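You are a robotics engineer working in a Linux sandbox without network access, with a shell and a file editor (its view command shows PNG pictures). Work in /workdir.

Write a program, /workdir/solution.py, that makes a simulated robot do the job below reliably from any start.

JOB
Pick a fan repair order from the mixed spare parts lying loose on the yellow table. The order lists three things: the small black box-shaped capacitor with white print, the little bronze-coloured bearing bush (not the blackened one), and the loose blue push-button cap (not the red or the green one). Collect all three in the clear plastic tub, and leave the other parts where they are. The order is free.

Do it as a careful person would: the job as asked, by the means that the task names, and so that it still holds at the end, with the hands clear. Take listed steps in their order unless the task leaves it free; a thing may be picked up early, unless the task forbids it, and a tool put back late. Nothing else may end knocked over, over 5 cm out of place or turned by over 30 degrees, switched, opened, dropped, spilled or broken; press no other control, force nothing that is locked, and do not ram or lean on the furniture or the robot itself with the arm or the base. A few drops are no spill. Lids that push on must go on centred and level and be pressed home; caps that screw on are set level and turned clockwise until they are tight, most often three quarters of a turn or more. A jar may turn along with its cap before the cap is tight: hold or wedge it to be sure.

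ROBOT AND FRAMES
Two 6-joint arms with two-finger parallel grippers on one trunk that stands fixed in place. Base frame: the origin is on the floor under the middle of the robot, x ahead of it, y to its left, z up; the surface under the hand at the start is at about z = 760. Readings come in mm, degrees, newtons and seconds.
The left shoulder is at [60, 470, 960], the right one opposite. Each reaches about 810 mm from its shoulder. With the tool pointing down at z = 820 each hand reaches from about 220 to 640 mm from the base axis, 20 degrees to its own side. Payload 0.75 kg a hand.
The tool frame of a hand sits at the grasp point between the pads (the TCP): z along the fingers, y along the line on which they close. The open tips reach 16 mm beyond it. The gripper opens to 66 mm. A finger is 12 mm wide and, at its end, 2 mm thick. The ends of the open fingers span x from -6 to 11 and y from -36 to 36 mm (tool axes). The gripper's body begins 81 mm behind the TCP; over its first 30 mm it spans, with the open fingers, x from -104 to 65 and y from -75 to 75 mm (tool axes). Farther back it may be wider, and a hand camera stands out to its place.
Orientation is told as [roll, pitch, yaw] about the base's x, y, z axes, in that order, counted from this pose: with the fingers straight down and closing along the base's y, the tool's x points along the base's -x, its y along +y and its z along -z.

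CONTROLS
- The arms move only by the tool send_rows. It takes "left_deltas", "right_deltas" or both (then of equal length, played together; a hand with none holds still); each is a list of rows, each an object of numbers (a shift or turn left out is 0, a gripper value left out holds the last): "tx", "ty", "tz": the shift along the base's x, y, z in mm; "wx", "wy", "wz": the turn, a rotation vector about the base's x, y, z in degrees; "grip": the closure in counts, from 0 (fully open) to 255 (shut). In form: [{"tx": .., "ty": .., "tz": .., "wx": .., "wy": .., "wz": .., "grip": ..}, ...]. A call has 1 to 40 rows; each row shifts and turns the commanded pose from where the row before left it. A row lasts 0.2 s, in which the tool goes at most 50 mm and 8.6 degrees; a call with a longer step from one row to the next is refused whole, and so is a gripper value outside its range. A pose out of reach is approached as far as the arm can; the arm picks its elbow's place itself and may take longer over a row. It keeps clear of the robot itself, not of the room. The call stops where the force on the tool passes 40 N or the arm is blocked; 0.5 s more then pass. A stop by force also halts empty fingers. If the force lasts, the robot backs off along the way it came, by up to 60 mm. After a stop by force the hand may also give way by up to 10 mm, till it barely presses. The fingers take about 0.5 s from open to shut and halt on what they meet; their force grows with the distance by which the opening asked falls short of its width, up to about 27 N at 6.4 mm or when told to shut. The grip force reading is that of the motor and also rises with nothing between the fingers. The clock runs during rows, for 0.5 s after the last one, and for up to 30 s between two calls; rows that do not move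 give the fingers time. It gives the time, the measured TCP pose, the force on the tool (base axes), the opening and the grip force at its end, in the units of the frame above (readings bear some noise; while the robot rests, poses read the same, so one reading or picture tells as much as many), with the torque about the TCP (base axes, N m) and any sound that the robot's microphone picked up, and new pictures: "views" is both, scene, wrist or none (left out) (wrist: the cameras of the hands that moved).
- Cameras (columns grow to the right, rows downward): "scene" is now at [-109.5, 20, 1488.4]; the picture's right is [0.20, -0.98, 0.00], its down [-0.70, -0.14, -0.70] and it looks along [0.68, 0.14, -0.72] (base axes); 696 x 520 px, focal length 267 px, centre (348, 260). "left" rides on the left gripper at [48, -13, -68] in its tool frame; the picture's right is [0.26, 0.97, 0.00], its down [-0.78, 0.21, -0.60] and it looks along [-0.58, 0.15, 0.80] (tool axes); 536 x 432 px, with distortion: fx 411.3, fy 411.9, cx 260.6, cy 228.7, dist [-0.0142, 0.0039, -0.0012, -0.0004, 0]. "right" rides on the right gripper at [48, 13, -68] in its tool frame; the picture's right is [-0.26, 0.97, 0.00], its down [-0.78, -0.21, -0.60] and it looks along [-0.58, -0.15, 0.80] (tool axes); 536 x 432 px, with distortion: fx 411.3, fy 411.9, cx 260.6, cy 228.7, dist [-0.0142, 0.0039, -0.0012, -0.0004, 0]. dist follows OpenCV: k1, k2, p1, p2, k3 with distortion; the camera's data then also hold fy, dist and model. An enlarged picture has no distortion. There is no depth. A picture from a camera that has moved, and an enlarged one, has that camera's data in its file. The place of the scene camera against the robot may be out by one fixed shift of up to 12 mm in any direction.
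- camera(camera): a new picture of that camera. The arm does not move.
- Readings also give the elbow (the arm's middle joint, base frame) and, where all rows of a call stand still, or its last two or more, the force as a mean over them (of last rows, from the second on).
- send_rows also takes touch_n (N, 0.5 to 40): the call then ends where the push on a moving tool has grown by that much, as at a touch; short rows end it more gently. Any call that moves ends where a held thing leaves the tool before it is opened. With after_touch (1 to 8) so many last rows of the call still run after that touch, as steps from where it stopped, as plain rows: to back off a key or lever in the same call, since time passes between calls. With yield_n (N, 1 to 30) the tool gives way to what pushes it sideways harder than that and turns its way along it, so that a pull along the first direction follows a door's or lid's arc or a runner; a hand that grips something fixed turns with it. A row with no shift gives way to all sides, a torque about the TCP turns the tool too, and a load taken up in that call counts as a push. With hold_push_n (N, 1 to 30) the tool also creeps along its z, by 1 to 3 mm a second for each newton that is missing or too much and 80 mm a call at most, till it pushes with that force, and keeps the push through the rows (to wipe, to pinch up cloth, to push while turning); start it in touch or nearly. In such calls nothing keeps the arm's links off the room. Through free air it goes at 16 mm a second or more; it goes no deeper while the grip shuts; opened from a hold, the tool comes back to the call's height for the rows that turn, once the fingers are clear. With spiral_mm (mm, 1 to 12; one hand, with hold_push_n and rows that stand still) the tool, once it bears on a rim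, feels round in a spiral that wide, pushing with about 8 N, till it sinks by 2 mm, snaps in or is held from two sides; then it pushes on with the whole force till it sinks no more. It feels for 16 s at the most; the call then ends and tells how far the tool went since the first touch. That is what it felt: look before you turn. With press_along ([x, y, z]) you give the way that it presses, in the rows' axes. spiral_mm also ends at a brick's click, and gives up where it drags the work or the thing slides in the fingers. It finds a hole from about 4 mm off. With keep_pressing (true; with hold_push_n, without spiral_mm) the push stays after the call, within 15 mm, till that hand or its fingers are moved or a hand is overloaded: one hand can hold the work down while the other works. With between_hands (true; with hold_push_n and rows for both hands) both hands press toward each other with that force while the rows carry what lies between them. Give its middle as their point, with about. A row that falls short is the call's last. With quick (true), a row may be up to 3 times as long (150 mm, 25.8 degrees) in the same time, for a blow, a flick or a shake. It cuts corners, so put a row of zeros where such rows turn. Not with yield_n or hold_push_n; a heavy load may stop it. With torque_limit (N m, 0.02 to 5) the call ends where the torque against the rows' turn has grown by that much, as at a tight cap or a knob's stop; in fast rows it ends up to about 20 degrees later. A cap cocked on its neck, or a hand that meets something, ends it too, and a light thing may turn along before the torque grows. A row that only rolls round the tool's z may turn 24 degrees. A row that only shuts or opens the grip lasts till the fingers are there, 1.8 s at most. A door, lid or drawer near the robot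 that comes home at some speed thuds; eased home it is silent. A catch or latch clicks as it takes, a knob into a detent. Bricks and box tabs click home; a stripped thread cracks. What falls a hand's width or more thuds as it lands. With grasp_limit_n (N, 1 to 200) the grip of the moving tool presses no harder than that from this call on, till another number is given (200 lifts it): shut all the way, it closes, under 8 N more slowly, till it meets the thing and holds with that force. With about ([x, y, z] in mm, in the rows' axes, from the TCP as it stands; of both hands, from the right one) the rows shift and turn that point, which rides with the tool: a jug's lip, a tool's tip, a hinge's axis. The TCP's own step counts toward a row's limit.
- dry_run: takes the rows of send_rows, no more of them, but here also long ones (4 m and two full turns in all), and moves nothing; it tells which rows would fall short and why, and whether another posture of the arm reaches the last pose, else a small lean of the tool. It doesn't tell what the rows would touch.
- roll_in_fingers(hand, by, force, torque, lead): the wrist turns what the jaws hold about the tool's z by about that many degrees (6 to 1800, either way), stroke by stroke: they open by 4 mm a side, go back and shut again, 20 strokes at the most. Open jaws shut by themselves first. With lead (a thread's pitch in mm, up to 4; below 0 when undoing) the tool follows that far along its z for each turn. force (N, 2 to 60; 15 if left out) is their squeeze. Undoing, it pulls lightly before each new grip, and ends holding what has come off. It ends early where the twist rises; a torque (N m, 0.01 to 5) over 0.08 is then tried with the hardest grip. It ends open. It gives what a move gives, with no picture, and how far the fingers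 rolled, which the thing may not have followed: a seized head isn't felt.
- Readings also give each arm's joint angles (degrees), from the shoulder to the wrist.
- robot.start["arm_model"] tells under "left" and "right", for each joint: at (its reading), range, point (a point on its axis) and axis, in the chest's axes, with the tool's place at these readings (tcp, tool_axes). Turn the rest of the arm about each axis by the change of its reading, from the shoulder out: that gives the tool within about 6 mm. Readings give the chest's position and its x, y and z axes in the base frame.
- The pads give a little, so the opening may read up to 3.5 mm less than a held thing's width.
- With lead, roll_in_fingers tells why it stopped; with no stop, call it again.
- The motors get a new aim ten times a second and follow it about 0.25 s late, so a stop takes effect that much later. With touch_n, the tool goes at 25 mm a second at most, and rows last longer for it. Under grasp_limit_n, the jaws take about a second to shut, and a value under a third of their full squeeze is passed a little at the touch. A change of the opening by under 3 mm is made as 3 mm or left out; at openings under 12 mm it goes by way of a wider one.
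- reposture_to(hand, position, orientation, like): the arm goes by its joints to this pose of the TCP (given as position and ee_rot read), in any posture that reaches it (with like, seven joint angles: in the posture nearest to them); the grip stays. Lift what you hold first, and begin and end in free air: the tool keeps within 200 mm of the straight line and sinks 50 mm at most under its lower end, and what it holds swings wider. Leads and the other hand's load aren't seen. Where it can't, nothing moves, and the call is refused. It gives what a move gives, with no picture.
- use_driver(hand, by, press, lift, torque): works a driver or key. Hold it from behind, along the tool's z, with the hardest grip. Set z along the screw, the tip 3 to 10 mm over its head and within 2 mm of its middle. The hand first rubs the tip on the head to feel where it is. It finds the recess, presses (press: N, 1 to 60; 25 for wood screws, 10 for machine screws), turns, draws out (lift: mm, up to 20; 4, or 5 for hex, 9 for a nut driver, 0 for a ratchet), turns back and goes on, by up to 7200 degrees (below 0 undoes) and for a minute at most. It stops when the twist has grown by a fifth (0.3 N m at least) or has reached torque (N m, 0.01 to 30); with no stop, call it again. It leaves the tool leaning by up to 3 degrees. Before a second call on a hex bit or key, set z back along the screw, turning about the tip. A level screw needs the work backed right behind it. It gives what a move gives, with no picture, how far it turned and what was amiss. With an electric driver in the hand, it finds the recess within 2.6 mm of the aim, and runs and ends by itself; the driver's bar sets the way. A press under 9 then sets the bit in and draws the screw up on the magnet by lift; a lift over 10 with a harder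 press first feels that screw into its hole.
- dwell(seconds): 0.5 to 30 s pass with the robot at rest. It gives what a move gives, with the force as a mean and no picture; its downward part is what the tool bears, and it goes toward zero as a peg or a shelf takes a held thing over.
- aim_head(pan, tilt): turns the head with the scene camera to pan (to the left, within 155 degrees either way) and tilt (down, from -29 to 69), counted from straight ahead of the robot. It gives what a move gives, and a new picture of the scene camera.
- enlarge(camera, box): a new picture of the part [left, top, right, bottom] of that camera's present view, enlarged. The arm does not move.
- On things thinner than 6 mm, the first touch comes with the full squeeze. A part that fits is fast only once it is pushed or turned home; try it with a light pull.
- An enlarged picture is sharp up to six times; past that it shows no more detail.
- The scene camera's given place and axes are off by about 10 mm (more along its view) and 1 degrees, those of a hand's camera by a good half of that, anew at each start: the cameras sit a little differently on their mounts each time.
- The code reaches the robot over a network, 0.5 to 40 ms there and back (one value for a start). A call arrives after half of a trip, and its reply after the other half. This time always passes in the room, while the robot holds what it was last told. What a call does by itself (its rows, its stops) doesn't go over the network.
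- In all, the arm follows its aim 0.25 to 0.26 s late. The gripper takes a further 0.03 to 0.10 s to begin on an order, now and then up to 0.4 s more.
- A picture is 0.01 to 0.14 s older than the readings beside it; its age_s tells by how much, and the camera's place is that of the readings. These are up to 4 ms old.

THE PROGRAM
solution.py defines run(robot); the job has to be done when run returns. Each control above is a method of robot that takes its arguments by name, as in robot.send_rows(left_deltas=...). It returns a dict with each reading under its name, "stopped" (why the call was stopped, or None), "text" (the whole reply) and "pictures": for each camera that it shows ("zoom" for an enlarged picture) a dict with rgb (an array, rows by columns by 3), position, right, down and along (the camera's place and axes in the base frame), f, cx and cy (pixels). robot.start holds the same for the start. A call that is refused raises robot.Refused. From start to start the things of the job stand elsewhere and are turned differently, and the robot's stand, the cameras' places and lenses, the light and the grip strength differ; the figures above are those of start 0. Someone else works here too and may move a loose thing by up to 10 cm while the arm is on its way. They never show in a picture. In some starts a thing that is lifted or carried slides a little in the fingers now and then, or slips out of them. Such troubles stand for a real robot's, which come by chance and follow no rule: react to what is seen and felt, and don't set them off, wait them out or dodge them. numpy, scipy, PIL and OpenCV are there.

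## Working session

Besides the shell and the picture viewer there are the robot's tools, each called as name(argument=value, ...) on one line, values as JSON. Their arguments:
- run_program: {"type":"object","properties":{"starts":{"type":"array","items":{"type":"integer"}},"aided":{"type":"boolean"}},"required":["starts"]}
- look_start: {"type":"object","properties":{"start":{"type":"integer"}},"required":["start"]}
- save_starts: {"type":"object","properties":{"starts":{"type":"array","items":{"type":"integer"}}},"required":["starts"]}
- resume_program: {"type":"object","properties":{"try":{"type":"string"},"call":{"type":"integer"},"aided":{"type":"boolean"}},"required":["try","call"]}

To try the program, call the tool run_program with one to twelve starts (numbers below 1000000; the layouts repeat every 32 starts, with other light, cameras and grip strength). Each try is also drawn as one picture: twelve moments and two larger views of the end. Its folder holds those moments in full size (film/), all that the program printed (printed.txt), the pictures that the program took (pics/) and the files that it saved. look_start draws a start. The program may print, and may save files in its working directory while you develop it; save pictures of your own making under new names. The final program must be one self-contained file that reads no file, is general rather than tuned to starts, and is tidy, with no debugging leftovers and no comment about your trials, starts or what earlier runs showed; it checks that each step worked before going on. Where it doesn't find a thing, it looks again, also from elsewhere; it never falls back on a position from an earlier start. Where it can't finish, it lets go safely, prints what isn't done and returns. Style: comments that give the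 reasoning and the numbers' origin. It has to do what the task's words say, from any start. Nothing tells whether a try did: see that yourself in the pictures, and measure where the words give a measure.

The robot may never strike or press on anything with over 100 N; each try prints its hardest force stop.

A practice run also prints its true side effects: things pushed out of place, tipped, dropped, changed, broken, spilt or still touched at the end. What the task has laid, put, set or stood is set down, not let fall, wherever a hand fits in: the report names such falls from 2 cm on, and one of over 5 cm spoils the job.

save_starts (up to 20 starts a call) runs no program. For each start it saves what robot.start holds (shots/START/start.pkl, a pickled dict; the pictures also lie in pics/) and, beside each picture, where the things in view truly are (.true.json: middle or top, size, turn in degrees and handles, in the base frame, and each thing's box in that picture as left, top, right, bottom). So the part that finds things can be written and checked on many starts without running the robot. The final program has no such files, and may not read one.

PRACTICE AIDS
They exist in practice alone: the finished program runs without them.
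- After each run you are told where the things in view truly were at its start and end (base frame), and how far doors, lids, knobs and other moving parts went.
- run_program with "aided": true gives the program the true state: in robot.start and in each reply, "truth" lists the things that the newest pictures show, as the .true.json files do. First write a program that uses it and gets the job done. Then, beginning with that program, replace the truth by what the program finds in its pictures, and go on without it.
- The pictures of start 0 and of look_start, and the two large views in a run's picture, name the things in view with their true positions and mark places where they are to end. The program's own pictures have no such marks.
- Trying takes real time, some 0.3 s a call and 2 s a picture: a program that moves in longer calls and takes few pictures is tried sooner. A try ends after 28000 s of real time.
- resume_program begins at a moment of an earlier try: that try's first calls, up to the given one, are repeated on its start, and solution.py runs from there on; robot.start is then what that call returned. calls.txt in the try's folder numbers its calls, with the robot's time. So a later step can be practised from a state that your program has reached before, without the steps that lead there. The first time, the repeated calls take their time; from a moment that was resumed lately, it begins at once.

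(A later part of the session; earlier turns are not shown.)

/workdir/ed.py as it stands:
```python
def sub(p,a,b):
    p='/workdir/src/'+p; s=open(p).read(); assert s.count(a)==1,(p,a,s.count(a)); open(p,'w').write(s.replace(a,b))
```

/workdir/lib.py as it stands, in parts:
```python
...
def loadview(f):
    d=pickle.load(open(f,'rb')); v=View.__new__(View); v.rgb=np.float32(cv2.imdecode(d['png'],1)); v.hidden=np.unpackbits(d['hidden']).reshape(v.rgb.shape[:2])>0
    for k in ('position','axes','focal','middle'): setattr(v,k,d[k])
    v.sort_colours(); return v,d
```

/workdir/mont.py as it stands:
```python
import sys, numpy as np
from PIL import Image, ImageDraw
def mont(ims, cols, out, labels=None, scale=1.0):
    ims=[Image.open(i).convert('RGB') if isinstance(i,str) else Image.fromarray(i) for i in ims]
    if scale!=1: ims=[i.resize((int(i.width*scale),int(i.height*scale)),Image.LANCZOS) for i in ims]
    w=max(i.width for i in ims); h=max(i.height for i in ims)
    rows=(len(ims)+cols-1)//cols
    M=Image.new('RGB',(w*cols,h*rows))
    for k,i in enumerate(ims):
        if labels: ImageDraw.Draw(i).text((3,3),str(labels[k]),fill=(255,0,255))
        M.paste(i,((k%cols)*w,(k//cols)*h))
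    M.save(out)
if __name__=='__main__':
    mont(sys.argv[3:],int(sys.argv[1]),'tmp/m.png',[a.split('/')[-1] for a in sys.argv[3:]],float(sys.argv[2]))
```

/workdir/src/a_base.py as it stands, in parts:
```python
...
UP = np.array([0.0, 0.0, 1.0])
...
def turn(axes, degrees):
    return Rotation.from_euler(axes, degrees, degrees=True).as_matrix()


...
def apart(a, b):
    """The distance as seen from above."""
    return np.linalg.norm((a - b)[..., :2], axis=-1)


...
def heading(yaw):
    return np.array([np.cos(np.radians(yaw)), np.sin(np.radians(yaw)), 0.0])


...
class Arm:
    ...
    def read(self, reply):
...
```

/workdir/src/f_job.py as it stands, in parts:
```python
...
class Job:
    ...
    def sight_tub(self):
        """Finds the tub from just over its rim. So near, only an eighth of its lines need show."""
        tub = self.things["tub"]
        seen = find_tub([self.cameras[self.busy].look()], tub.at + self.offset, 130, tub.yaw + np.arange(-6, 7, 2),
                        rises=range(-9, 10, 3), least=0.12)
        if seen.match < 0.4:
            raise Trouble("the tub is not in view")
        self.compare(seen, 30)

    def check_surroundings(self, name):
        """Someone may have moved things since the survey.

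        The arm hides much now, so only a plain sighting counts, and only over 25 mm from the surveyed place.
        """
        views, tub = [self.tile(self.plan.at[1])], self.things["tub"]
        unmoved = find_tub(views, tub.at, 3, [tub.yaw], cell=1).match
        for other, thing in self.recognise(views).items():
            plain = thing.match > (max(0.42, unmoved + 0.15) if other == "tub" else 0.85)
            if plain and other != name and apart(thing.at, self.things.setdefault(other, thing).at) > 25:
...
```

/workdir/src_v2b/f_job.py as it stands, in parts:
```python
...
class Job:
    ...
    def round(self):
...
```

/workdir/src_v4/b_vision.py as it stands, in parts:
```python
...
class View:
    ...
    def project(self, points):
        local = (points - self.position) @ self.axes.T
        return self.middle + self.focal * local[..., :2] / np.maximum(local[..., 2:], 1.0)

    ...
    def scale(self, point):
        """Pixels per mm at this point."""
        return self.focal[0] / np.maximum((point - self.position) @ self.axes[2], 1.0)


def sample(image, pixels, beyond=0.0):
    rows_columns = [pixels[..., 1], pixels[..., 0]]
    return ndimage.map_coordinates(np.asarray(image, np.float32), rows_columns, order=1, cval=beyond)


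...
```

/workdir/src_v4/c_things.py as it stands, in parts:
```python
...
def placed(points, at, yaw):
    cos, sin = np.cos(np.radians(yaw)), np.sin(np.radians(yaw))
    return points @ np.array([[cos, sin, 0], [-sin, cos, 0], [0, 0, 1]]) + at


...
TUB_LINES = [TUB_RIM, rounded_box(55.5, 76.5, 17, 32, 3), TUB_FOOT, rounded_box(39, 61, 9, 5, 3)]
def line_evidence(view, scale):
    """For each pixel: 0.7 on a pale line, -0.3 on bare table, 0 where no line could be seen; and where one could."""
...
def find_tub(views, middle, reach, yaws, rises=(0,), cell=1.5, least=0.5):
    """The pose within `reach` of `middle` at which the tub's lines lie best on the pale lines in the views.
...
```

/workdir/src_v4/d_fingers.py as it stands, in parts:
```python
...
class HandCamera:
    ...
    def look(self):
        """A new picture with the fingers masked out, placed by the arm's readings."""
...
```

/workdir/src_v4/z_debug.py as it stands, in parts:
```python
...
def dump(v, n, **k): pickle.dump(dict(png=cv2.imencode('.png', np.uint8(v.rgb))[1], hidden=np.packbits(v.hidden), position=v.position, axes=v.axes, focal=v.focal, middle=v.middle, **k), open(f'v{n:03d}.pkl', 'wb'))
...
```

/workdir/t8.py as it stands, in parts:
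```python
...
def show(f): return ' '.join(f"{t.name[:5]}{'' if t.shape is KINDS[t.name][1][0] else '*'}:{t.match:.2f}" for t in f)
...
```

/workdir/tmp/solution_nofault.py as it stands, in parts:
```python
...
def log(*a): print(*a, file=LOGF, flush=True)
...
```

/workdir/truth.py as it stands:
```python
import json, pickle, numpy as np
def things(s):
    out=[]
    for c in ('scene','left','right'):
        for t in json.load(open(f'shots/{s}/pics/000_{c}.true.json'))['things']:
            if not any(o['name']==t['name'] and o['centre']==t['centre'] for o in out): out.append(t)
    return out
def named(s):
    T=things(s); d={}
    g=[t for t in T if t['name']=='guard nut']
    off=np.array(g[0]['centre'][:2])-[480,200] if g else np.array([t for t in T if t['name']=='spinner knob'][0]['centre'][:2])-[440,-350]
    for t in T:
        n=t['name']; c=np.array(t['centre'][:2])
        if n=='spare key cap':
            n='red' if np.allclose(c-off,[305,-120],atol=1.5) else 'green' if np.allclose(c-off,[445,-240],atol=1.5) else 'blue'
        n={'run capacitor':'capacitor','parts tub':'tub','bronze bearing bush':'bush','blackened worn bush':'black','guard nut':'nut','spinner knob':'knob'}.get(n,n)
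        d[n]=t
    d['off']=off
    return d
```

View /workdir/tmp/m.png

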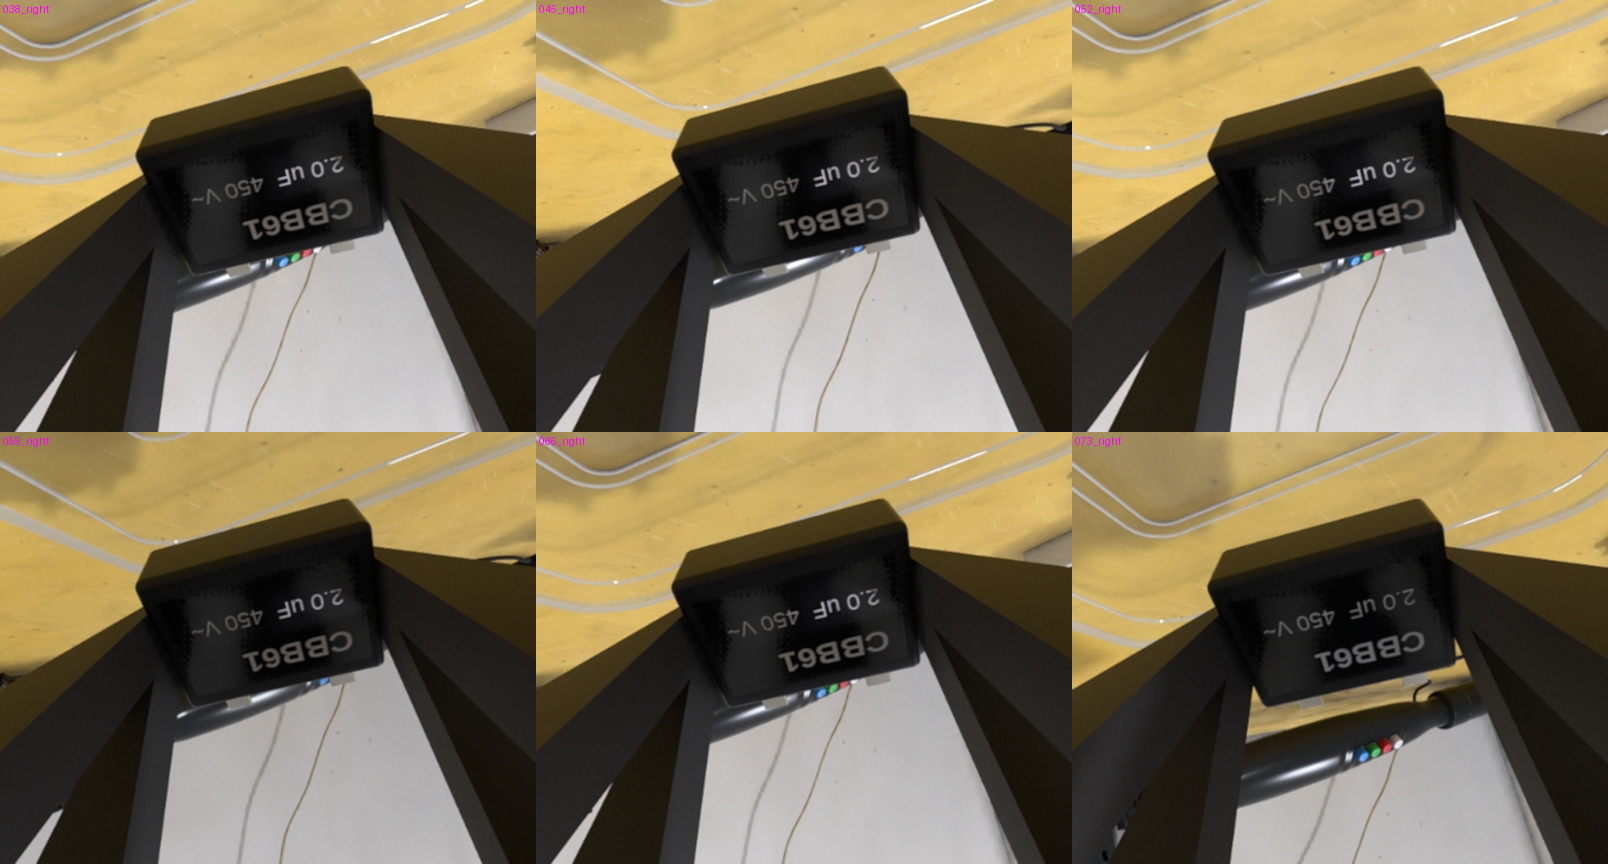

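save_starts(starts=[222])

```text
shots/222: start.pkl, pics/000_scene.true.json, pics/000_right.true.json, pics/000_left.true.json
```

```bash
cd /workdir && ls runs/*/v*.pkl | wc -l && cat > t23.py <<'EOF'
# all logged tub sightings: match against the camera's elevation
exec(open('lib.py').read())
import re
rows=[]
for d in sorted(glob.glob('runs/01[2-8]_*')):
    try: L=open(d+'/log.txt').read()
    except: continue
    for m in re.finditer(r'   tub \[(.*?)\] y(\S+) m(\S+) #(\d+)',L):
        try: p=pickle.load(open(f'{d}/v{int(m[4]):03d}.pkl','rb'))
        except: continue
        at=np.array(m[1].split(),float); rows.append((np.degrees(np.arcsin(-p['axes'][2][2])),float(m[3]),apart(at,p['expected']),at[2]-761,d[5:],m[4]))
rows.sort(); print(len(rows))
for r in rows[:32]: print('elev %.0f m %.2f shift %.0f rise %.0f %s #%s'%r)
print('low matches',[(round(r[0]),r[1],r[4]) for r in rows if r[1]<0.5])
EOF
python3 t23.py
```

```text
482
363
elev 4 m 0.46 shift 24 rise -9 018_start126 #17
elev 5 m 0.44 shift 6 rise 3 018_start126 #16
elev 5 m 0.43 shift 11 rise -6 018_start126 #18
elev 9 m 0.68 shift 4 rise 3 015_start9 #54
elev 9 m 0.64 shift 8 rise -3 015_start9 #29
elev 10 m 0.69 shift 8 rise -3 015_start9 #28
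elev 10 m 0.63 shift 3 rise -6 018_start130 #10
elev 10 m 0.69 shift 11 rise -9 018_start130 #9
elev 14 m 0.64 shift 5 rise -3 018_start130 #30
elev 15 m 0.62 shift 15 rise -6 018_start130 #29
elev 20 m 0.66 shift 4 rise 3 018_start129 #9
elev 20 m 0.56 shift 0 rise 9 017_start13 #32
elev 20 m 0.63 shift 8 rise 9 017_start13 #31
elev 24 m 0.63 shift 2 rise 0 016_start109 #28
elev 24 m 0.66 shift 12 rise 0 016_start109 #27
elev 24 m 0.68 shift 11 rise 0 015_start17 #43
elev 24 m 0.62 shift 4 rise 3 018_start124 #26
elev 24 m 0.66 shift 0 rise -3 016_start110 #20
elev 24 m 0.67 shift 2 rise 0 016_start109 #37
elev 24 m 0.59 shift 1 rise 3 018_start132 #27
elev 24 m 0.68 shift 9 rise 0 015_start17 #42
elev 24 m 0.66 shift 4 rise 3 016_start114 #23
elev 24 m 0.63 shift 2 rise 0 016_start119 #27
elev 24 m 0.63 shift 5 rise 0 016_start119 #26
elev 24 m 0.66 shift 11 rise -3 016_start110 #19
elev 24 m 0.63 shift 6 rise 0 016_start114 #22
elev 25 m 0.60 shift 11 rise 3 018_start132 #26
elev 25 m 0.64 shift 3 rise 0 018_start128 #19
elev 25 m 0.68 shift 2 rise 3 016_start110 #30
elev 25 m 0.65 shift 5 rise 3 013_start0 #45
elev 25 m 0.62 shift 3 rise 0 017_start21 #35
elev 25 m 0.61 shift 3 rise -6 018_start126 #37
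low matches [(4, 0.46, '018_start126'), (5, 0.44, '018_start126'), (5, 0.43, '018_start126'), (30, 0.04, '015_start3'), (30, 0.04, '015_start3'), (30, 0.04, '015_start3'), (30, 0.04, '015_start3'), (31, 0.04, '015_start3'), (31, 0.04, '015_start3'), (31, 0.04, '015_start3'), (31, 0.04, '015_start3'), (31, 0.03, '015_start3'), (31, 0.05, '015_start3'), (31, 0.04, '015_start3'), (31, 0.04, '015_start3'), (31, 0.04, '015_start3'), (31, 0.04, '015_start3'), (31, 0.04, '015_start3'), (31, 0.05, '015_start3'), (31, 0.05, '015_start3'), (31, 0.05, '015_start3'), (44, 0.45, '017_start3'), (44, 0.44, '017_start3'), (49, 0.37, '017_start3'), (49, 0.49, '017_start3'), (53, 0.24, '015_start3'), (53, 0.23, '015_start3'), (53, 0.21, '015_start3'), (53, 0.22, '015_start3'), (53, 0.46, '018_start124'), (53, 0.24, '015_start3'), (53, 0.21, '015_start3'), (53, 0.22, '015_start3'), (53, 0.21, '015_start3'), (53, 0.22, '015_start3'), (53, 0.0, '015_start3'), (53, 0.0, '015_start3'), (53, 0.37, '015_start3'), (53, 0.35, '015_start3'), (53, 0.36, '015_start3'), (53, 0.4, '015_start3'), (53, 0.0, '015_start3'), (53, 0.21, '015_start3'), (53, 0.38, '015_start3'), (53, 0.02, '015_start3'), (53, 0.0, '015_start3'), (53, 0.0, '015_start3'), (53, 0.21, '015_start3'), (53, 0.43, '015_start3'), (53, 0.44, '015_start3'), (53, 0.42, '015_start3'), (53, 0.0, '015_start3'), (53, 0.37, '015_start3'), (53, 0.35, '015_start3'), (53, 0.36, '015_start3'), (53, 0.01, '015_start3'), (53, 0.4, '015_start3'), (53, 0.42, '015_start3'), (53, 0.0, '015_start3'), (53, 0.01, '015_start3'), (53, 0.21, '015_start3'), (53, 0.48, '017_start3'), (53, 0.0, '015_start3'), (53, 0.01, '015_start3'), (53, 0.34, '015_start3'), (53, 0.41, '015_start3'), (53, 0.19, '015_start3'), (53, 0.35, '015_start3'), (53, 0.21, '015_start3'),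 (53, 0.01, '015_start3'), (53, 0.01, '015_start3'), (53, 0.01, '015_start3'), (53, 0.2, '015_start3'), (53, 0.2, '015_start3'), (53, 0.2, '015_start3'), (53, 0.37, '015_start3'), (53, 0.43, '015_start3'), (53, 0.34, '015_start3'), (53, 0.01, '015_start3'), (53, 0.2, '015_start3'), (53, 0.33, '015_start3'), (53, 0.35, '015_start3'), (53, 0.2, '015_start3'), (53, 0.01, '015_start3'), (53, 0.37, '015_start3'), (53, 0.41, '015_start3'), (53, 0.42, '015_start3'), (53, 0.19, '015_start3'), (53, 0.2, '015_start3'), (53, 0.2, '015_start3'), (53, 0.36, '017_start3'), (53, 0.42, '015_start3'), (53, 0.0, '015_start3'), (53, 0.0, '015_start3'), (53, 0.01, '015_start3'), (53, 0.48, '013_start5'), (53, 0.01, '015_start3'), (53, 0.2, '015_start3'), (53, 0.2, '015_start3'), (54, 0.01, '015_start3'), (54, 0.2, '015_start3'), (54, 0.48, '013_start5'), (54, 0.49, '013_start5'), (54, 0.49, '013_start5'), (54, 0.49, '013_start5'), (54, 0.47, '017_start3'), (54, 0.48, '013_start5'), (54, 0.48, '013_start5'), (54, 0.49, '013_start5'), (54, 0.49, '013_start5'), (54, 0.48, '013_start5'), (54, 0.43, '017_start3'), (60, 0.24, '015_start3'), (61, 0.23, '015_start3'), (61, 0.23, '015_start3'), (61, 0.21, '015_start3'), (61, 0.21, '015_start3'), (61, 0.21, '015_start3'), (61, 0.21, '015_start3'), (61, 0.21, '015_start3'), (61, 0.21, '015_start3'), (61, 0.21, '015_start3'), (61, 0.21, '015_start3'), (61, 0.21, '015_start3'), (61, 0.21, '015_start3'), (61, 0.21, '015_start3')]
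```

```bash
cd /workdir && cat > t24.py <<'EOF'
exec(open('lib.py').read())
for f in ['018_start126/v016','018_start126/v017','018_start130/v009','015_start9/v028','018_start130/v029','018_start129/v009','018_start124/v026']:
    v,d=loadview(f'runs/{f}.pkl'); mid=d['expected']; h=v.axes[2]*[1,1,0]; h/=np.linalg.norm(h)
    out=[]
    for back in (0,15,30,45,60,75):
        at=mid+back*h; sc=v.focal[0]/np.linalg.norm(at-v.position); ev,seen=line_evidence(v,sc)
        P=placed(np.vstack(TUB_LINES),at,d['yaw']); w=sample(seen,v.project(P))*np.minimum(v.scale(P)/sc,1)**2
        out.append(f'{back}:{w.mean():.2f}')
    print(f,'elev %.0f'%np.degrees(np.arcsin(-v.axes[2][2])),' '.join(out))
EOF
python3 t24.py
```

```text
018_start126/v016 elev 5 0:0.21 15:0.26 30:0.31 45:0.41 60:0.51 75:0.60
018_start126/v017 elev 4 0:0.23 15:0.29 30:0.30 45:0.38 60:0.48 75:0.57
018_start130/v009 elev 10 0:0.25 15:0.28 30:0.32 45:0.42 60:0.53 75:0.65
015_start9/v028 elev 10 0:0.27 15:0.31 30:0.36 45:0.47 60:0.56 75:0.54
018_start130/v029 elev 15 0:0.37 15:0.40 30:0.48 45:0.50 60:0.54 75:0.54
018_start129/v009 elev 20 0:0.29 15:0.32 30:0.36 45:0.57 60:0.59 75:0.56
018_start124/v026 elev 24 0:0.19 15:0.23 30:0.24 45:0.24 60:0.24 75:0.25
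```

```bash
cd /workdir && python3 - <<'EOF'
exec(open('lib.py').read())
F=['018_start126/o016_t','018_start126/o017_t','018_start126/o018_t','018_start130/o009_t','018_start130/o010_t','015_start9/o028_t']
mont([np.array(Image.open(f'runs/{f}.jpg')) for f in F],3,'tmp/m.png',F)
EOF
grep -E "tub \[|tubshift|release| go " runs/018_start126/log.txt | cut -c1-200 | sed -n 1,32p
```

```text
   rec #3 ['capacit [ 418.6 -138.9] y124 m1.06', 'blue ca [394.8  55. ] y0 m0.97', 'bronze  [434.5 117.7] y0 m0.93', 'guard n [567.4 303.5] y0 m0.93', 'red cap [394.3 -17.6] y0 m0.92', 'knob [ 526.8 -
 r go [ 393.8 -155.8  886. ] 34.3 0 -> None [ 391.9 -158.6  884.7] err [-2.  -2.9 -1.3] w66.0 sq0.0 F [-11.9 -11.5  -2. ]
 r go [ 402.5 -149.9  851. ] 34.3 0 -> None [ 401.8 -151.1  850.4] err [-0.7 -1.3 -0.6] w66.0 sq0.1 F [-12.5 -11.3   1.6]
 r go [ 428.  -147.6  816. ] 39.3 0 -> None [ 427.2 -148.3  815. ] err [-0.9 -0.6 -1. ] w54.9 sq0.0 F [-13.  -10.3   2.2]
   rec #5 ['blue ca [394.9  55. ] y0 m0.96', 'bronze  [434.5 117.7] y0 m0.94', 'red cap [394.3 -17.6] y0 m0.91', 'tub [557.  32.] y44 m0.65']
 r go [ 432.2 -143.6  786. ] 39.3 0 -> None [ 432.6 -143.8  784.4] err [ 0.4 -0.2 -1.6] w54.9 sq0.0 F [-12.2 -11.3   4. ]
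 r go [ 432.6 -143.8  819. ] 39.3 0.1 -> None [ 431.2 -144.7  817.8] err [-1.4 -0.9 -1.2] w54.9 sq0.1 F [-2.5 -1.6 -7.9]
 r go [ 400.8 -221.3  931. ] 39.3 -0.2 -> None [ 401.2 -220.8  929. ] err [ 0.4  0.5 -2. ] w54.9 sq0.1 F [13.4 10.2 -2.4]
 r go [ 330. -400.  990.] 0 0 -> None [ 330.  -400.3  990.7] err [ 0.  -0.3  0.7] w54.9 sq0.1 F [12.4  3.8  1.4]
   rec #10 ['capacit [ 366.7 -214.7] y119 m1.07', 'blue ca [394.8  55. ] y0 m0.97', 'bronze  [434.5 117.7] y0 m0.93', 'red cap [394.2 -17.5] y0 m0.93', 'guard n [567.5 303.5] y0 m0.92', 'knob [ 526.6 
 r go [ 354.1 -234.1  886. ] 29.2 0 -> None [ 353.8 -235.5  886. ] err [-0.3 -1.4 -0. ] w66.0 sq0.0 F [-9.9 -8.5  0. ]
 r go [ 363.3 -229.   851. ] 29.2 0 -> None [ 363.3 -229.3  851.7] err [-0.  -0.3  0.7] w66.0 sq0.1 F [-10.9  -7.6   1.2]
 r go [ 374.1 -223.9  816. ] 35.2 0 -> None [ 374.6 -223.8  817.1] err [0.4 0.1 1.1] w54.9 sq0.0 F [-11.4  -7.7   2.8]
   rec #12 ['red cap [394.4 -17.6] y0 m0.90', 'green c [ 532.9 -138.2] y0 m0.88', 'tub [559.  28.] y46 m0.68']
 r go [ 379.4 -218.4  786. ] 35.2 0 -> None [ 379.3 -217.9  787.6] err [-0.1  0.5  1.6] w54.9 sq0.1 F [-10.   -9.9   3.9]
 r go [ 381.4 -214.4  819. ] 35.7 -0.1 -> None [ 382.4 -214.   819.4] err [1.1 0.4 0.4] w36.3 sq12.5 F [ -1.9  -2.5 -10.2]
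 r go [581.5  29.9 833. ] 44.6 50 -> None [581.4  27.3 828.3] err [-0.1 -2.6 -4.7] w36.3 sq12.5 F [-17.9 -16.1   5.4]
   tub [564.2  30.1 764. ] y48 m0.44 #16
  STAT tubshift [-6.  0.  0.] offset [ 7.2 -1.9  0. ]
 r go [575.5  29.9 833. ] 44.6 50 -> None [576.2  28.6 835.1] err [ 0.7 -1.2  2.1] w36.3 sq13.0 F [19.7 18.5 -7.3]
   tub [588.2  30.1 752. ] y50 m0.46 #17
  STAT tubshift [24.  0.  0.] offset [31.2 -1.9  0. ]
 r go [599.5  29.9 833. ] 44.6 50 -> None [597.7  29.8 828.6] err [-1.8 -0.1 -4.4] w36.3 sq12.7 F [-23.2 -18.5   3.4]
   tub [577.7  28.6 755. ] y50 m0.43 #18
  STAT tubshift [-10.5  -1.5   0. ] offset [20.7 -3.4  0. ]
  STAT release capacitor z 774.3 lean 47 plan z 761 
 r go [589.4  28.5 819. ] 45.2 46.7 -> None [589.   28.6 818. ] err [-0.4  0.  -1. ] w45.3 sq0.1 F [10.7  9.4 -7.5]
 r go [ 511.3 -100.   931. ] 45.2 25 -> None [512.3 -99.5 935.3] err [0.9 0.5 4.3] w45.3 sq0.0 F [17.2 14.  -0.3]
 r go [ 330. -400.  990.] 0 0 -> None [ 330.3 -399.2  990.6] err [0.3 0.8 0.6] w45.3 sq0.1 F [12.4  4.   2.8]
   rec #21 ['capacit [584.9  19.4] y126 m1.02', 'blue ca [394.8  55. ] y0 m0.96', 'bronze  [434.5 117.7] y0 m0.93', 'red cap [394.3 -17.5] y0 m0.93', 'guard n [567.5 303.5] y0 m0.92', 'knob [ 526.6 -2
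 l go [433.4 134.8 886. ] -43.3 0 -> None [434.4 134.6 884.7] err [ 1.  -0.2 -1.3] w66.0 sq0.0 F [-15.5  14.1  -3. ]
 l go [441.  127.6 851. ] -43.3 0 -> None [442.  126.9 849.6] err [ 0.9 -0.7 -1.4] w66.0 sq0.0 F [-10.   11.1   1.1]
```

View /workdir/tmp/m.png

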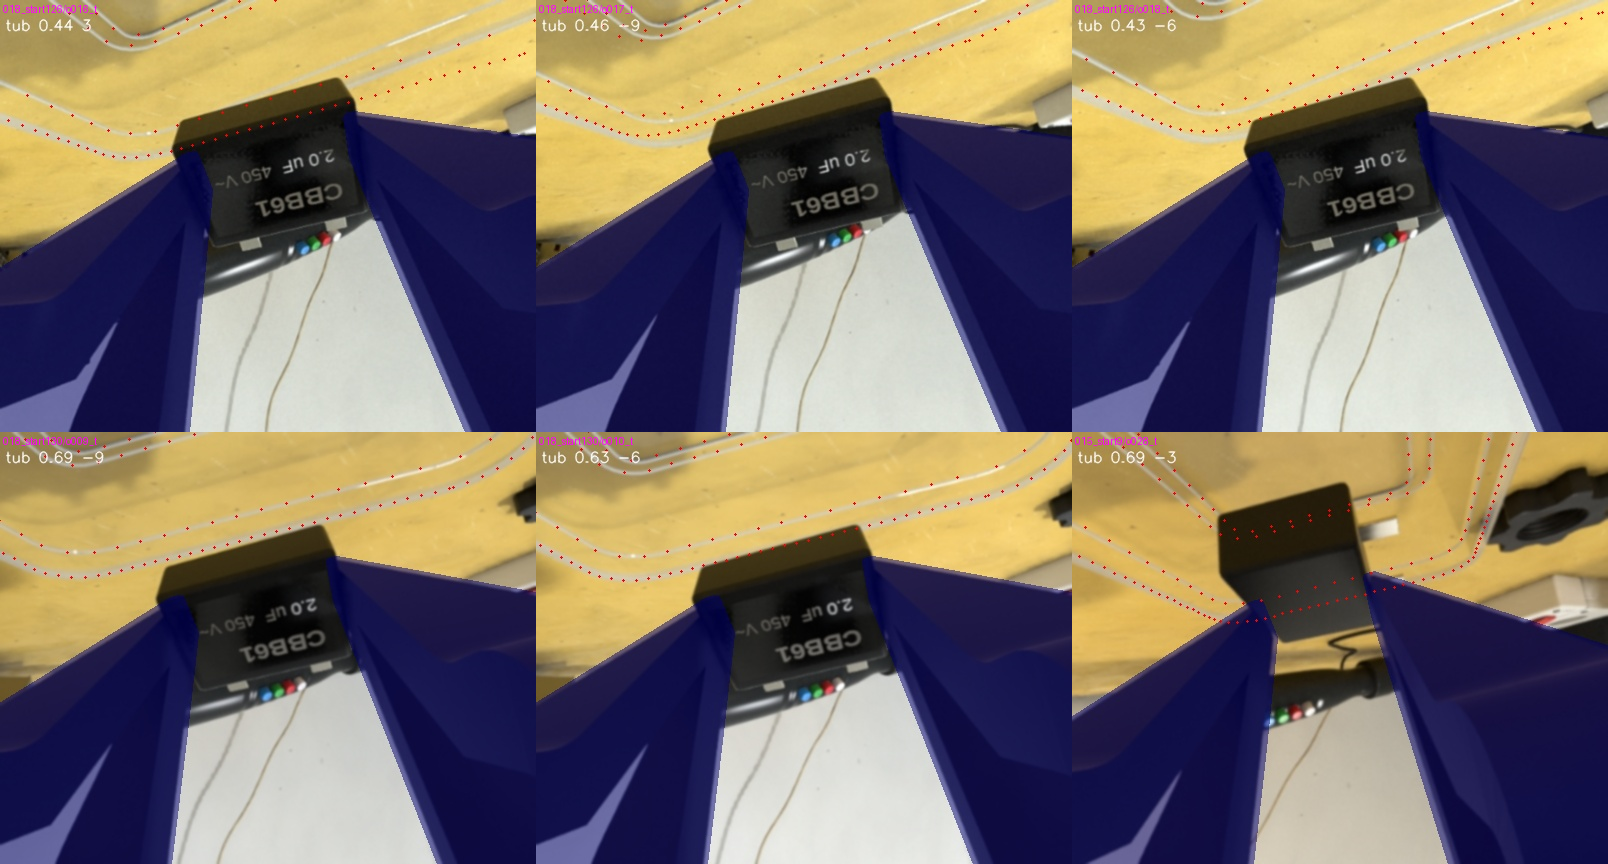

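```bash
cd /workdir && cat > t25.py <<'EOF'
exec(open('lib.py').read())
from multiprocessing import Pool
import copy
def one(a):
    f,yaw0=a
    v,d=loadview(f'runs/{f}.pkl'); mid=d['expected']; tip=v.position+np.array([0,-12.2,95.1])@v.axes
    h=v.axes[2]*[1,1,0]; h/=np.linalg.norm(h); s=np.cross(UP,h); out=[]
    for roll in (-6,-3,0,3,6):
        row=[]
        for pitch in (-4,0,4):
            R=Rotation.from_rotvec(roll*h+pitch*s,degrees=True).as_matrix(); w=copy.copy(v); w.position=tip+R@(v.position-tip); w.axes=v.axes@R.T
            t=find_tub([w],mid,45,yaw0+np.arange(-6,7,2),rises=range(-9,10,3),least=.12)
            row.append(f'm{t.match:.2f} ({t.at[0]:.0f},{t.at[1]:.0f},{t.at[2]-761:+.0f}) y{t.yaw:.0f}')
        out.append(f'   roll {roll:+d}: '+' | '.join(row))
    return f+'\n'+'\n'.join(out)
if __name__=='__main__':
    print('\n'.join(Pool(2).map(one,[('018_start126/v016',44),('018_start126/v017',44),('018_start126/v018',44),('018_start130/v009',39),('018_start130/v010',39),('018_start130/v029',39)])))
EOF
time python3 t25.py
```

```text
018_start126/v016
   roll -6: m0.23 (615,74,+9) y48 | m0.30 (593,56,+9) y48 | m0.33 (600,60,+3) y50
   roll -3: m0.36 (570,27,+6) y50 | m0.39 (567,24,+3) y50 | m0.30 (591,63,+6) y48
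   roll +0: m0.45 (573,36,+3) y48 | m0.44 (564,30,+3) y48 | m0.40 (578,26,-9) y50
   roll +3: m0.48 (573,38,+0) y50 | m0.57 (570,35,-3) y50 | m0.59 (561,30,-3) y50
   roll +6: m0.61 (564,44,+3) y46 | m0.62 (561,39,+0) y46 | m0.59 (554,35,+0) y46
018_start126/v017
   roll -6: m0.24 (599,54,+9) y48 | m0.30 (596,57,+9) y48 | m0.28 (603,62,+3) y50
   roll -3: m0.34 (602,32,-6) y46 | m0.38 (591,18,-9) y50 | m0.38 (579,14,-9) y50
   roll +0: m0.42 (593,32,-6) y50 | m0.46 (588,30,-9) y50 | m0.51 (578,24,-9) y50
   roll +3: m0.56 (573,36,+0) y50 | m0.61 (570,35,-3) y50 | m0.60 (561,29,-3) y50
   roll +6: m0.61 (564,42,+3) y46 | m0.61 (561,39,+0) y46 | m0.57 (552,33,+0) y46
018_start126/v018
   roll -6: m0.28 (599,62,+9) y44 | m0.29 (600,63,+6) y50 | m0.30 (599,57,+3) y50
   roll -3: m0.31 (573,41,+6) y40 | m0.34 (584,18,-9) y50 | m0.34 (576,15,-9) y50
   roll +0: m0.37 (593,32,-9) y50 | m0.43 (578,29,-6) y50 | m0.52 (576,26,-9) y50
   roll +3: m0.56 (578,38,-3) y50 | m0.61 (569,32,-3) y50 | m0.58 (563,29,-3) y48
   roll +6: m0.61 (569,44,+0) y44 | m0.59 (567,41,-3) y44 | m0.54 (566,36,-6) y44
018_start130/v009
   roll -6: m0.39 (589,-32,-9) y45 | m0.45 (578,-37,-9) y45 | m0.56 (569,-38,-9) y45
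   roll -3: m0.65 (574,-28,-6) y45 | m0.68 (571,-28,-9) y45 | m0.68 (563,-31,-9) y45
   roll +0: m0.69 (568,-20,-6) y43 | m0.69 (565,-20,-9) y41 | m0.68 (559,-25,-9) y41
   roll +3: m0.68 (563,-10,-6) y37 | m0.67 (560,-13,-9) y37 | m0.66 (554,-16,-9) y35
   roll +6: m0.58 (559,-2,-6) y33 | m0.57 (551,-7,-6) y33 | m0.59 (550,-10,-9) y33
018_start130/v010
   roll -6: m0.39 (578,-26,-9) y45 | m0.44 (583,-37,-9) y45 | m0.52 (571,-38,-9) y45
   roll -3: m0.60 (578,-25,-6) y45 | m0.63 (569,-31,-6) y45 | m0.62 (566,-32,-9) y45
   roll +0: m0.63 (568,-20,-3) y43 | m0.64 (565,-23,-6) y41 | m0.62 (560,-25,-9) y39
   roll +3: m0.62 (563,-13,-3) y37 | m0.60 (560,-14,-6) y35 | m0.60 (551,-19,-6) y33
   roll +6: m0.51 (568,-4,-6) y33 | m0.51 (563,-8,-9) y33 | m0.48 (544,-14,-3) y33
018_start130/v029
   roll -6: m0.44 (585,-26,-3) y43 | m0.51 (571,-13,-6) y43 | m0.45 (564,-5,-9) y39
   roll -3: m0.59 (574,-8,-3) y43 | m0.58 (568,-2,-6) y41 | m0.51 (562,4,-9) y39
   roll +0: m0.63 (574,-1,-3) y41 | m0.62 (567,7,-6) y41 | m0.54 (562,11,-9) y39
   roll +3: m0.63 (568,10,+0) y43 | m0.61 (564,14,-3) y41 | m0.53 (565,17,-9) y35
   roll +6: m0.54 (570,14,+0) y43 | m0.53 (565,22,-3) y39 | m0.54 (562,26,-6) y35
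real	0m13.733s
user	0m26.033s
sys	0m0.644s
```

```bash
cd /workdir && cat > t26.py <<'EOF'
# placement error in the tub: planned spot against the next survey, both relative to the tub
exec(open('lib.py').read())
import re
rows=[]
def rec(l): return {m[1].strip():(np.array(m[2].split(),float),float(m[3])) for m in re.finditer(r"'([a-z ]+?) +\[(.*?)\] y(\S+) m",l)}
for d in sorted(glob.glob('runs/01[68]_*')):
    L=open(d+'/log.txt').read().split('\n'); tub=None; plans={}; side=None; pend=None; stage=None
    for l in L:
        if l.startswith('=='): stage=l.split()[1]
        if 'rec #' in l and stage=='survey':
            R=rec(l)
            if pend and 'tub' in R and pend[0][:7].strip() in R:
                e=R[pend[0][:7].strip()][0]-R['tub'][0]-pend[1]; rows.append((pend[3],pend[0],*placed(np.r_[e,0],0,-pend[2])[:2],*(R['tub'][0]-tub),d[5:]))
            pend=None; tub=R.get('tub',(tub,))[0]
        m=re.match(r'  plan (\w+) c\S+ at \[(.*?)\] yaw (\S+) lean (\S+)',l)
        if m and stage=='deliver': plans[m[1][0]]=(np.array(m[2].split(),float)[:2],float(m[3]),float(m[4]))
        if re.match(r' [lr] go',l): side=l[1]
        m=re.match(r'  STAT release (.*) z ',l)
        if m: p=plans[side]; pend=(m[1],p[0]-tub,p[1],p[2])
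rows.sort()
for r in rows: print('lean %2.0f %-11s ahead %+5.1f side %+5.1f tub moved %+5.1f %+5.1f %s'%r)
EOF
python3 t26.py
```

```text
lean  0 blue cap z 763.8 lean -2 plan ahead  +4.1 side  -5.1 tub moved  +0.0  +0.0 016_start108
lean  0 blue cap z 765.0 lean -1 plan ahead  -1.7 side  -0.4 tub moved  -2.0  +5.0 016_start106
lean  0 blue cap z 766.5 lean -2 plan ahead  +7.5 side  -1.8 tub moved  +0.0  +1.0 018_start131
lean  0 blue cap z 768.9 lean -1 plan ahead  +4.5 side  +5.5 tub moved  +1.0  +1.0 016_start120
lean  0 blue cap z 777.6 lean -0 plan ahead  +4.3 side  +2.3 tub moved  +0.0  +1.0 016_start115
lean  0 bronze bush z 764.2 lean -1 plan ahead  -1.4 side  -3.2 tub moved  +1.0  +0.0 016_start118
lean  0 bronze bush z 769.4 lean -1 plan ahead  +2.1 side  -6.9 tub moved  +1.0  +1.0 016_start108
lean  0 bronze bush z 771.6 lean -1 plan ahead  +4.4 side  +4.5 tub moved  +2.0  +1.0 016_start115
lean  0 bronze bush z 773.0 lean -0 plan ahead  +0.2 side  -4.0 tub moved  +1.0  +0.0 016_start116
lean  0 capacitor z 763.6 lean -1 plan ahead  -1.7 side  -6.7 tub moved  +0.0  +0.0 018_start121
lean  0 capacitor z 764.2 lean -2 plan ahead  +1.1 side  -1.8 tub moved  +2.0  -2.0 016_start111
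lean  0 capacitor z 765.0 lean -0 plan ahead  +3.1 side  -1.4 tub moved  +0.0  +1.0 016_start116
lean  0 capacitor z 765.0 lean -1 plan ahead  +3.6 side  -5.0 tub moved  -1.0  +0.0 016_start108
lean  0 capacitor z 765.7 lean -2 plan ahead  +0.8 side  -0.4 tub moved  +1.0  +0.0 016_start106
lean  0 capacitor z 765.8 lean -2 plan ahead  +6.5 side  -0.8 tub moved  -3.0  +3.0 018_start131
lean  0 capacitor z 766.9 lean -1 plan ahead  +3.9 side  +2.1 tub moved  -1.0  +1.0 016_start120
lean  0 capacitor z 768.1 lean -2 plan ahead  +1.2 side  -4.5 tub moved  +0.0  +1.0 016_start118
lean  5 blue cap z 764.6 lean 4 plan ahead  +1.1 side  +0.1 tub moved  +0.0  +0.0 016_start111
lean  5 blue cap z 766.3 lean 5 plan ahead  +5.1 side  -6.7 tub moved  +1.0  +1.0 016_start104
lean  5 capacitor z 763.7 lean 5 plan ahead  -3.5 side  -3.5 tub moved  +1.0  +0.0 018_start125
lean  5 capacitor z 765.5 lean 5 plan ahead  +0.6 side -13.2 tub moved  +1.0  +0.0 016_start104
lean  5 capacitor z 767.6 lean 4 plan ahead  -2.2 side  -4.6 tub moved  -1.0  +1.0 018_start123
lean 10 blue cap z 764.7 lean 8 plan ahead  +5.2 side  -7.7 tub moved  +1.0  +0.0 016_start118
lean 10 blue cap z 765.1 lean 8 plan ahead  +1.5 side  -3.8 tub moved  +1.0  +1.0 018_start121
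lean 10 blue cap z 777.4 lean 10 plan ahead  +2.7 side  -1.7 tub moved  +1.0  +0.0 018_start128
lean 10 bronze bush z 764.0 lean 9 plan ahead  +1.4 side -11.6 tub moved  +1.0  +2.0 016_start104
lean 10 bronze bush z 767.2 lean 9 plan ahead  +6.0 side  -0.0 tub moved  +0.0  +0.0 018_start131
lean 10 capacitor z 769.3 lean 9 plan ahead  -6.7 side  +2.7 tub moved  +1.0  +0.0 018_start122
lean 15 blue cap z 763.1 lean 15 plan ahead  +0.6 side  -2.9 tub moved  +2.0  +1.0 018_start125
lean 15 blue cap z 765.6 lean 14 plan ahead  +2.0 side  -0.8 tub moved  +1.0  -2.0 016_start116
lean 15 blue cap z 770.4 lean 14 plan ahead  -1.7 side  -4.3 tub moved  +0.0  +0.0 018_start123
lean 15 bronze bush z 763.9 lean 13 plan ahead  -2.8 side  -7.0 tub moved  +2.0  -1.0 018_start121
lean 15 bronze bush z 767.9 lean 15 plan ahead  +1.8 side  -3.7 tub moved  +1.0  +1.0 016_start111
lean 15 bronze bush z 771.8 lean 14 plan ahead  +1.3 side  +7.7 tub moved  +0.0  +0.0 018_start127
lean 15 capacitor z 764.7 lean 14 plan ahead -10.5 side  -3.8 tub moved  +0.0  +0.0 016_start115
lean 15 capacitor z 766.3 lean 14 plan ahead  +0.8 side  -2.7 tub moved  +0.0  +0.0 016_start114
lean 15 capacitor z 766.8 lean 14 plan ahead  +3.0 side  +6.6 tub moved  +0.0  +0.0 016_start109
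lean 15 capacitor z 767.9 lean 15 plan ahead -11.1 side  +0.2 tub moved +10.0  +4.0 016_start110
lean 15 capacitor z 768.6 lean 13 plan ahead  -7.1 side  -2.8 tub moved  +6.0  +2.0 018_start124
lean 15 capacitor z 768.9 lean 14 plan ahead  +1.8 side -11.4 tub moved  +0.0  +0.0 018_start128
lean 15 capacitor z 769.4 lean 15 plan ahead  -5.1 side  -3.4 tub moved  +1.0  +1.0 018_start132
lean 15 capacitor z 770.1 lean 14 plan ahead  +0.2 side  +5.2 tub moved  +0.0  +0.0 016_start119
lean 15 capacitor z 770.8 lean 15 plan ahead  -5.7 side -12.2 tub moved  +1.0  +1.0 018_start127
lean 20 blue cap z 767.2 lean 20 plan ahead  -5.8 side  -3.8 tub moved  +0.0  +1.0 018_start132
lean 20 blue cap z 767.9 lean 19 plan ahead  +0.8 side  +0.7 tub moved  +1.0  -2.0 016_start114
lean 20 blue cap z 769.2 lean 18 plan ahead  -0.2 side  -6.8 tub moved  +1.0  +1.0 018_start127
lean 20 blue cap z 770.0 lean 19 plan ahead  -4.6 side  -1.1 tub moved  +2.0  +2.0 018_start122
lean 20 bronze bush z 764.4 lean 20 plan ahead  +4.8 side  -2.0 tub moved  +0.0  +0.0 018_start125
lean 20 bronze bush z 765.9 lean 20 plan ahead  -6.5 side  +4.3 tub moved  +0.0  +0.0 018_start129
lean 25 blue cap z 768.9 lean 24 plan ahead  +4.3 side  -0.2 tub moved  +1.0  +0.0 016_start119
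lean 25 bronze bush z 764.2 lean 25 plan ahead  -5.6 side  +7.5 tub moved  +0.0  -1.0 018_start130
lean 25 bronze bush z 764.5 lean 25 plan ahead -13.1 side  +1.2 tub moved  +0.0  +0.0 018_start126
lean 25 bronze bush z 765.2 lean 24 plan ahead  -9.7 side  +4.7 tub moved  +1.0  -2.0 016_start120
lean 25 bronze bush z 769.6 lean 25 plan ahead  +5.5 side  +4.2 tub moved  +0.0  -1.0 016_start106
lean 25 bronze bush z 770.0 lean 24 plan ahead +10.2 side  -3.2 tub moved  +0.0  +0.0 018_start123
lean 25 bronze bush z 771.2 lean 24 plan ahead  -3.7 side  +0.3 tub moved  +0.0  +1.0 018_start122
lean 30 blue cap z 763.3 lean 28 plan ahead  -1.6 side  -0.6 tub moved  +1.0  -1.0 018_start126
lean 30 blue cap z 767.6 lean 29 plan ahead  +6.9 side +10.6 tub moved  +1.0  -1.0 016_start109
lean 30 blue cap z 768.9 lean 29 plan ahead  -8.7 side  -0.4 tub moved  +1.0  +1.0 016_start110
lean 30 blue cap z 778.6 lean 27 plan ahead  +2.2 side +21.4 tub moved  +0.0  +0.0 018_start129
lean 30 bronze bush z 763.1 lean 29 plan ahead  -5.5 side  -1.3 tub moved  +3.0  -2.0 016_start110
lean 30 bronze bush z 768.1 lean 30 plan ahead  -7.1 side  +2.3 tub moved  +1.0  -1.0 016_start109
lean 30 bronze bush z 768.2 lean 28 plan ahead  +6.1 side  +3.9 tub moved  +1.0  -1.0 016_start119
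lean 30 bronze bush z 768.4 lean 27 plan ahead  -1.4 side  +1.4 tub moved  +0.0  -3.0 016_start114
lean 30 bronze bush z 770.2 lean 29 plan ahead  +6.9 side  +0.3 tub moved  +1.0  +1.0 018_start128
lean 30 bronze bush z 770.6 lean 29 plan ahead  -9.4 side  +7.5 tub moved  +1.0  +1.0 018_start132
lean 30 bronze bush z 771.6 lean 28 plan ahead  -1.1 side  -6.1 tub moved  -5.0  +0.0 018_start124
lean 35 capacitor z 777.9 lean 33 plan ahead  +3.2 side  -0.8 tub moved  +0.0  +0.0 018_start129
lean 40 blue cap z 776.9 lean 39 plan ahead -36.8 side  -6.0 tub moved  +0.0  +0.0 018_start130
lean 45 capacitor z 767.7 lean 45 plan ahead  -6.0 side  -4.8 tub moved  +0.0  +1.0 018_start130
lean 50 capacitor z 774.3 lean 47 plan ahead  +2.3 side -19.8 tub moved  +1.0  +0.0 018_start126
```

```bash
cd /workdir && cat > t27.py <<'EOF'
# table of tub fits per (roll, pitch, yaw) for the last look before each release, with the real placement error
exec(open('lib.py').read())
import re,copy
from multiprocessing import Pool
def rec(l): return {m[1].strip():(np.array(m[2].split(),float),float(m[3])) for m in re.finditer(r"'([a-z ]+?) +\[(.*?)\] y(\S+) m",l)}
rows=[]
for d in sorted(glob.glob('runs/01[68]_*')):
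    L=open(d+'/log.txt').read().split('\n'); tub=None; plans={}; side=None; pend=None; stage=None
    for l in L:
        if l.startswith('=='): stage=l.split()[1]
        if 'rec #' in l and stage=='survey':
            R=rec(l)
            if pend and 'tub' in R and pend['name'][:7].strip() in R:
                pend['err']=R[pend['name'][:7].strip()][0]-R['tub'][0]-pend['local']; rows.append(pend)
            pend=None
            if 'tub' in R: tub,tyaw=R['tub']
        m=re.match(r'  plan (\w+) c\S+ at \[(.*?)\] yaw (\S+) lean (\S+)',l)
        if m and stage=='deliver': plans[m[1][0]]=(np.array(m[2].split(),float)[:2],float(m[3]),float(m[4]))
        if re.match(r' [lr] go',l): side=l[1]
        m=re.match(r'   tub \[(.*?)\] y(\S+) m(\S+) #(\d+)',l)
        if m: used=np.array(m[1].split(),float); f=f'{d}/v{int(m[4]):03d}.pkl'
        m=re.match(r'  STAT release (.*?) z (\S+)',l)
        if m: p=plans[side]; pend=dict(name=m[1],z=float(m[2]),local=p[0]-tub,yaw=p[1],lean=p[2],used=used,f=f,tyaw=tyaw,side=side)
def one(r):
    v,d=loadview(r['f']); tip=v.position+np.array([0,-12.2,95.1])@v.axes; h=heading(r['yaw']); s=np.cross(UP,h); T=[]
    for roll in (-6,-3,0,3,6):
        for pitch in (-4,0,4):
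            R=Rotation.from_rotvec(roll*h+pitch*s,degrees=True).as_matrix(); w=copy.copy(v); w.position=tip+R@(v.position-tip); w.axes=v.axes@R.T
            for dy in range(-6,7,2):
                t=find_tub([w],d['expected'],36,[r['tyaw']+dy],rises=range(-9,10,3),least=.12); T.append((roll,pitch,dy,t.match,*t.at))
    r['T']=np.array(T); return r
if __name__=='__main__': pickle.dump(Pool(2).map(one,rows),open('tmp/tubfits.pkl','wb')); print(len(rows))
EOF
time OMP_NUM_THREADS=1 python3 t27.py
```

```text
71
real	5m15.161s
user	10m19.790s
sys	0m2.308s
```

```bash
cd /workdir && cat > t28.py <<'EOF'
exec(open('lib.py').read())
R=[r for r in pickle.load(open('tmp/tubfits.pkl','rb')) if np.linalg.norm(r['err'])<30 and r['z']<776]
def ev(lr,lp,ly,show=False):
    E=[]
    for r in R:
        T=r['T']; k=(T[:,3]-lr*T[:,0]**2-lp*T[:,1]**2-ly*T[:,2]**2).argmax()
        e=placed(np.r_[r['err']+T[k,4:6]-r['used'][:2],0],0,-r['yaw'])[:2]; E.append(e)
        if show: print(r['f'][5:17],r['side'],r['name'][:6],r['lean'],T[k,:3],round(T[k,3],2),'old',placed(np.r_[r['err'],0],0,-r['yaw'])[:2],'new',e)
    E=np.array(E); n=np.linalg.norm(E,axis=1)
    return f'rms ahead {np.sqrt((E[:,0]**2).mean()):.1f} side {np.sqrt((E[:,1]**2).mean()):.1f} mean {E.mean(0)} max {n.max():.1f} >10: {(n>10).sum()}'
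print(len(R))
for a in [(9,9,0),(0,9,0),(.0003,9,0),(.001,9,0),(.002,9,0),(.001,9,.0005),(.001,9,.001),(.0005,9,.001),(0,9,.001),(0,0,0),(.0005,.0005,0),(.001,.001,0),(.001,.001,.0005),(.0005,.002,.0005)]: print(a,ev(*a))
EOF
python3 t28.py
```

```text
66
(9, 9, 0) rms ahead 5.1 side 5.7 mean [-0.5 -1.7] max 20.0 >10: 12
(0, 9, 0) rms ahead 5.3 side 6.1 mean [-0.9 -1.9] max 18.8 >10: 16
(0.0003, 9, 0) rms ahead 5.2 side 5.6 mean [-0.9 -1.5] max 18.8 >10: 12
(0.001, 9, 0) rms ahead 5.2 side 5.1 mean [-0.8 -1.4] max 13.9 >10: 12
(0.002, 9, 0) rms ahead 5.2 side 5.1 mean [-0.7 -1.3] max 13.9 >10: 12
(0.001, 9, 0.0005) rms ahead 5.2 side 5.1 mean [-0.8 -1.4] max 13.9 >10: 12
(0.001, 9, 0.001) rms ahead 5.2 side 5.2 mean [-0.6 -1.5] max 13.9 >10: 12
(0.0005, 9, 0.001) rms ahead 5.3 side 5.3 mean [-0.6 -1.4] max 18.8 >10: 12
(0, 9, 0.001) rms ahead 5.3 side 5.8 mean [-0.7 -1.4] max 18.8 >10: 15
(0, 0, 0) rms ahead 5.4 side 6.4 mean [ 0.2 -1.7] max 19.9 >10: 16
(0.0005, 0.0005, 0) rms ahead 4.8 side 5.5 mean [-0.3 -1.6] max 19.2 >10: 10
(0.001, 0.001, 0) rms ahead 4.5 side 5.2 mean [-0.2 -1.5] max 13.9 >10: 8
(0.001, 0.001, 0.0005) rms ahead 4.6 side 5.2 mean [-0.3 -1.5] max 13.9 >10: 8
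(0.0005, 0.002, 0.0005) rms ahead 4.5 side 5.2 mean [-0.4 -1.6] max 13.9 >10: 9
```

```bash
cd /workdir && python3 - <<'EOF'
from ed import sub
sub('f_job.py','''        """Finds the tub from just over its rim. So near, only an eighth of its lines need show."""
        tub = self.things["tub"]
        seen = find_tub([self.cameras[self.busy].look()], tub.at + self.offset, 130, tub.yaw + np.arange(-6, 7, 2),
                        rises=range(-9, 10, 3), least=0.12)
        if seen.match < 0.4:
''','''        """Finds the tub from just over its rim. So near, only an eighth of its lines need show.

        The hand may be up to 6 degrees off its reading, and a sideways tilt skews a leaning hand's flat view of the
        tub. So tilts about the fingertips are tried too; the largest has to match better by about 0.05.
        """
        arm, tub = self.busy, self.things["tub"]
        view, fits = self.cameras[arm].look(), []
        position, axes = view.position, view.axes
        for tilt in range(-6, 7, 3):
            rot = turn("zxz", [-arm.yaw, tilt, arm.yaw])
            view.position, view.axes = arm.tip + rot @ (position - arm.tip), axes @ rot.T
            fit = find_tub([view], tub.at + self.offset, 130, tub.yaw + np.arange(-6, 7, 2), range(-9, 10, 3),
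                           least=0.12)
            fits.append(replace(fit, match=fit.match - 0.0015 * tilt ** 2))
        seen = max(fits, key=lambda fit: fit.match)
        if seen.match < 0.4:
''')
exec(open('lib.py').read())
print(abs(turn("zxz",[-40,5,40])-Rotation.from_rotvec(5*heading(40),degrees=True).as_matrix()).max())
v,d=loadview('runs/018_start126/v016.pkl'); t0=time.process_time(); find_tub([v],d['expected'],130,44+np.arange(-6,7,2),range(-9,10,3),least=.12); print('cpu s per fit',time.process_time()-t0)
EOF
awk 'length>120' src/[a-f]_*.py; sh build.sh
```

```text
2.220446049250313e-16
cpu s per fit 0.38855732899999995
```

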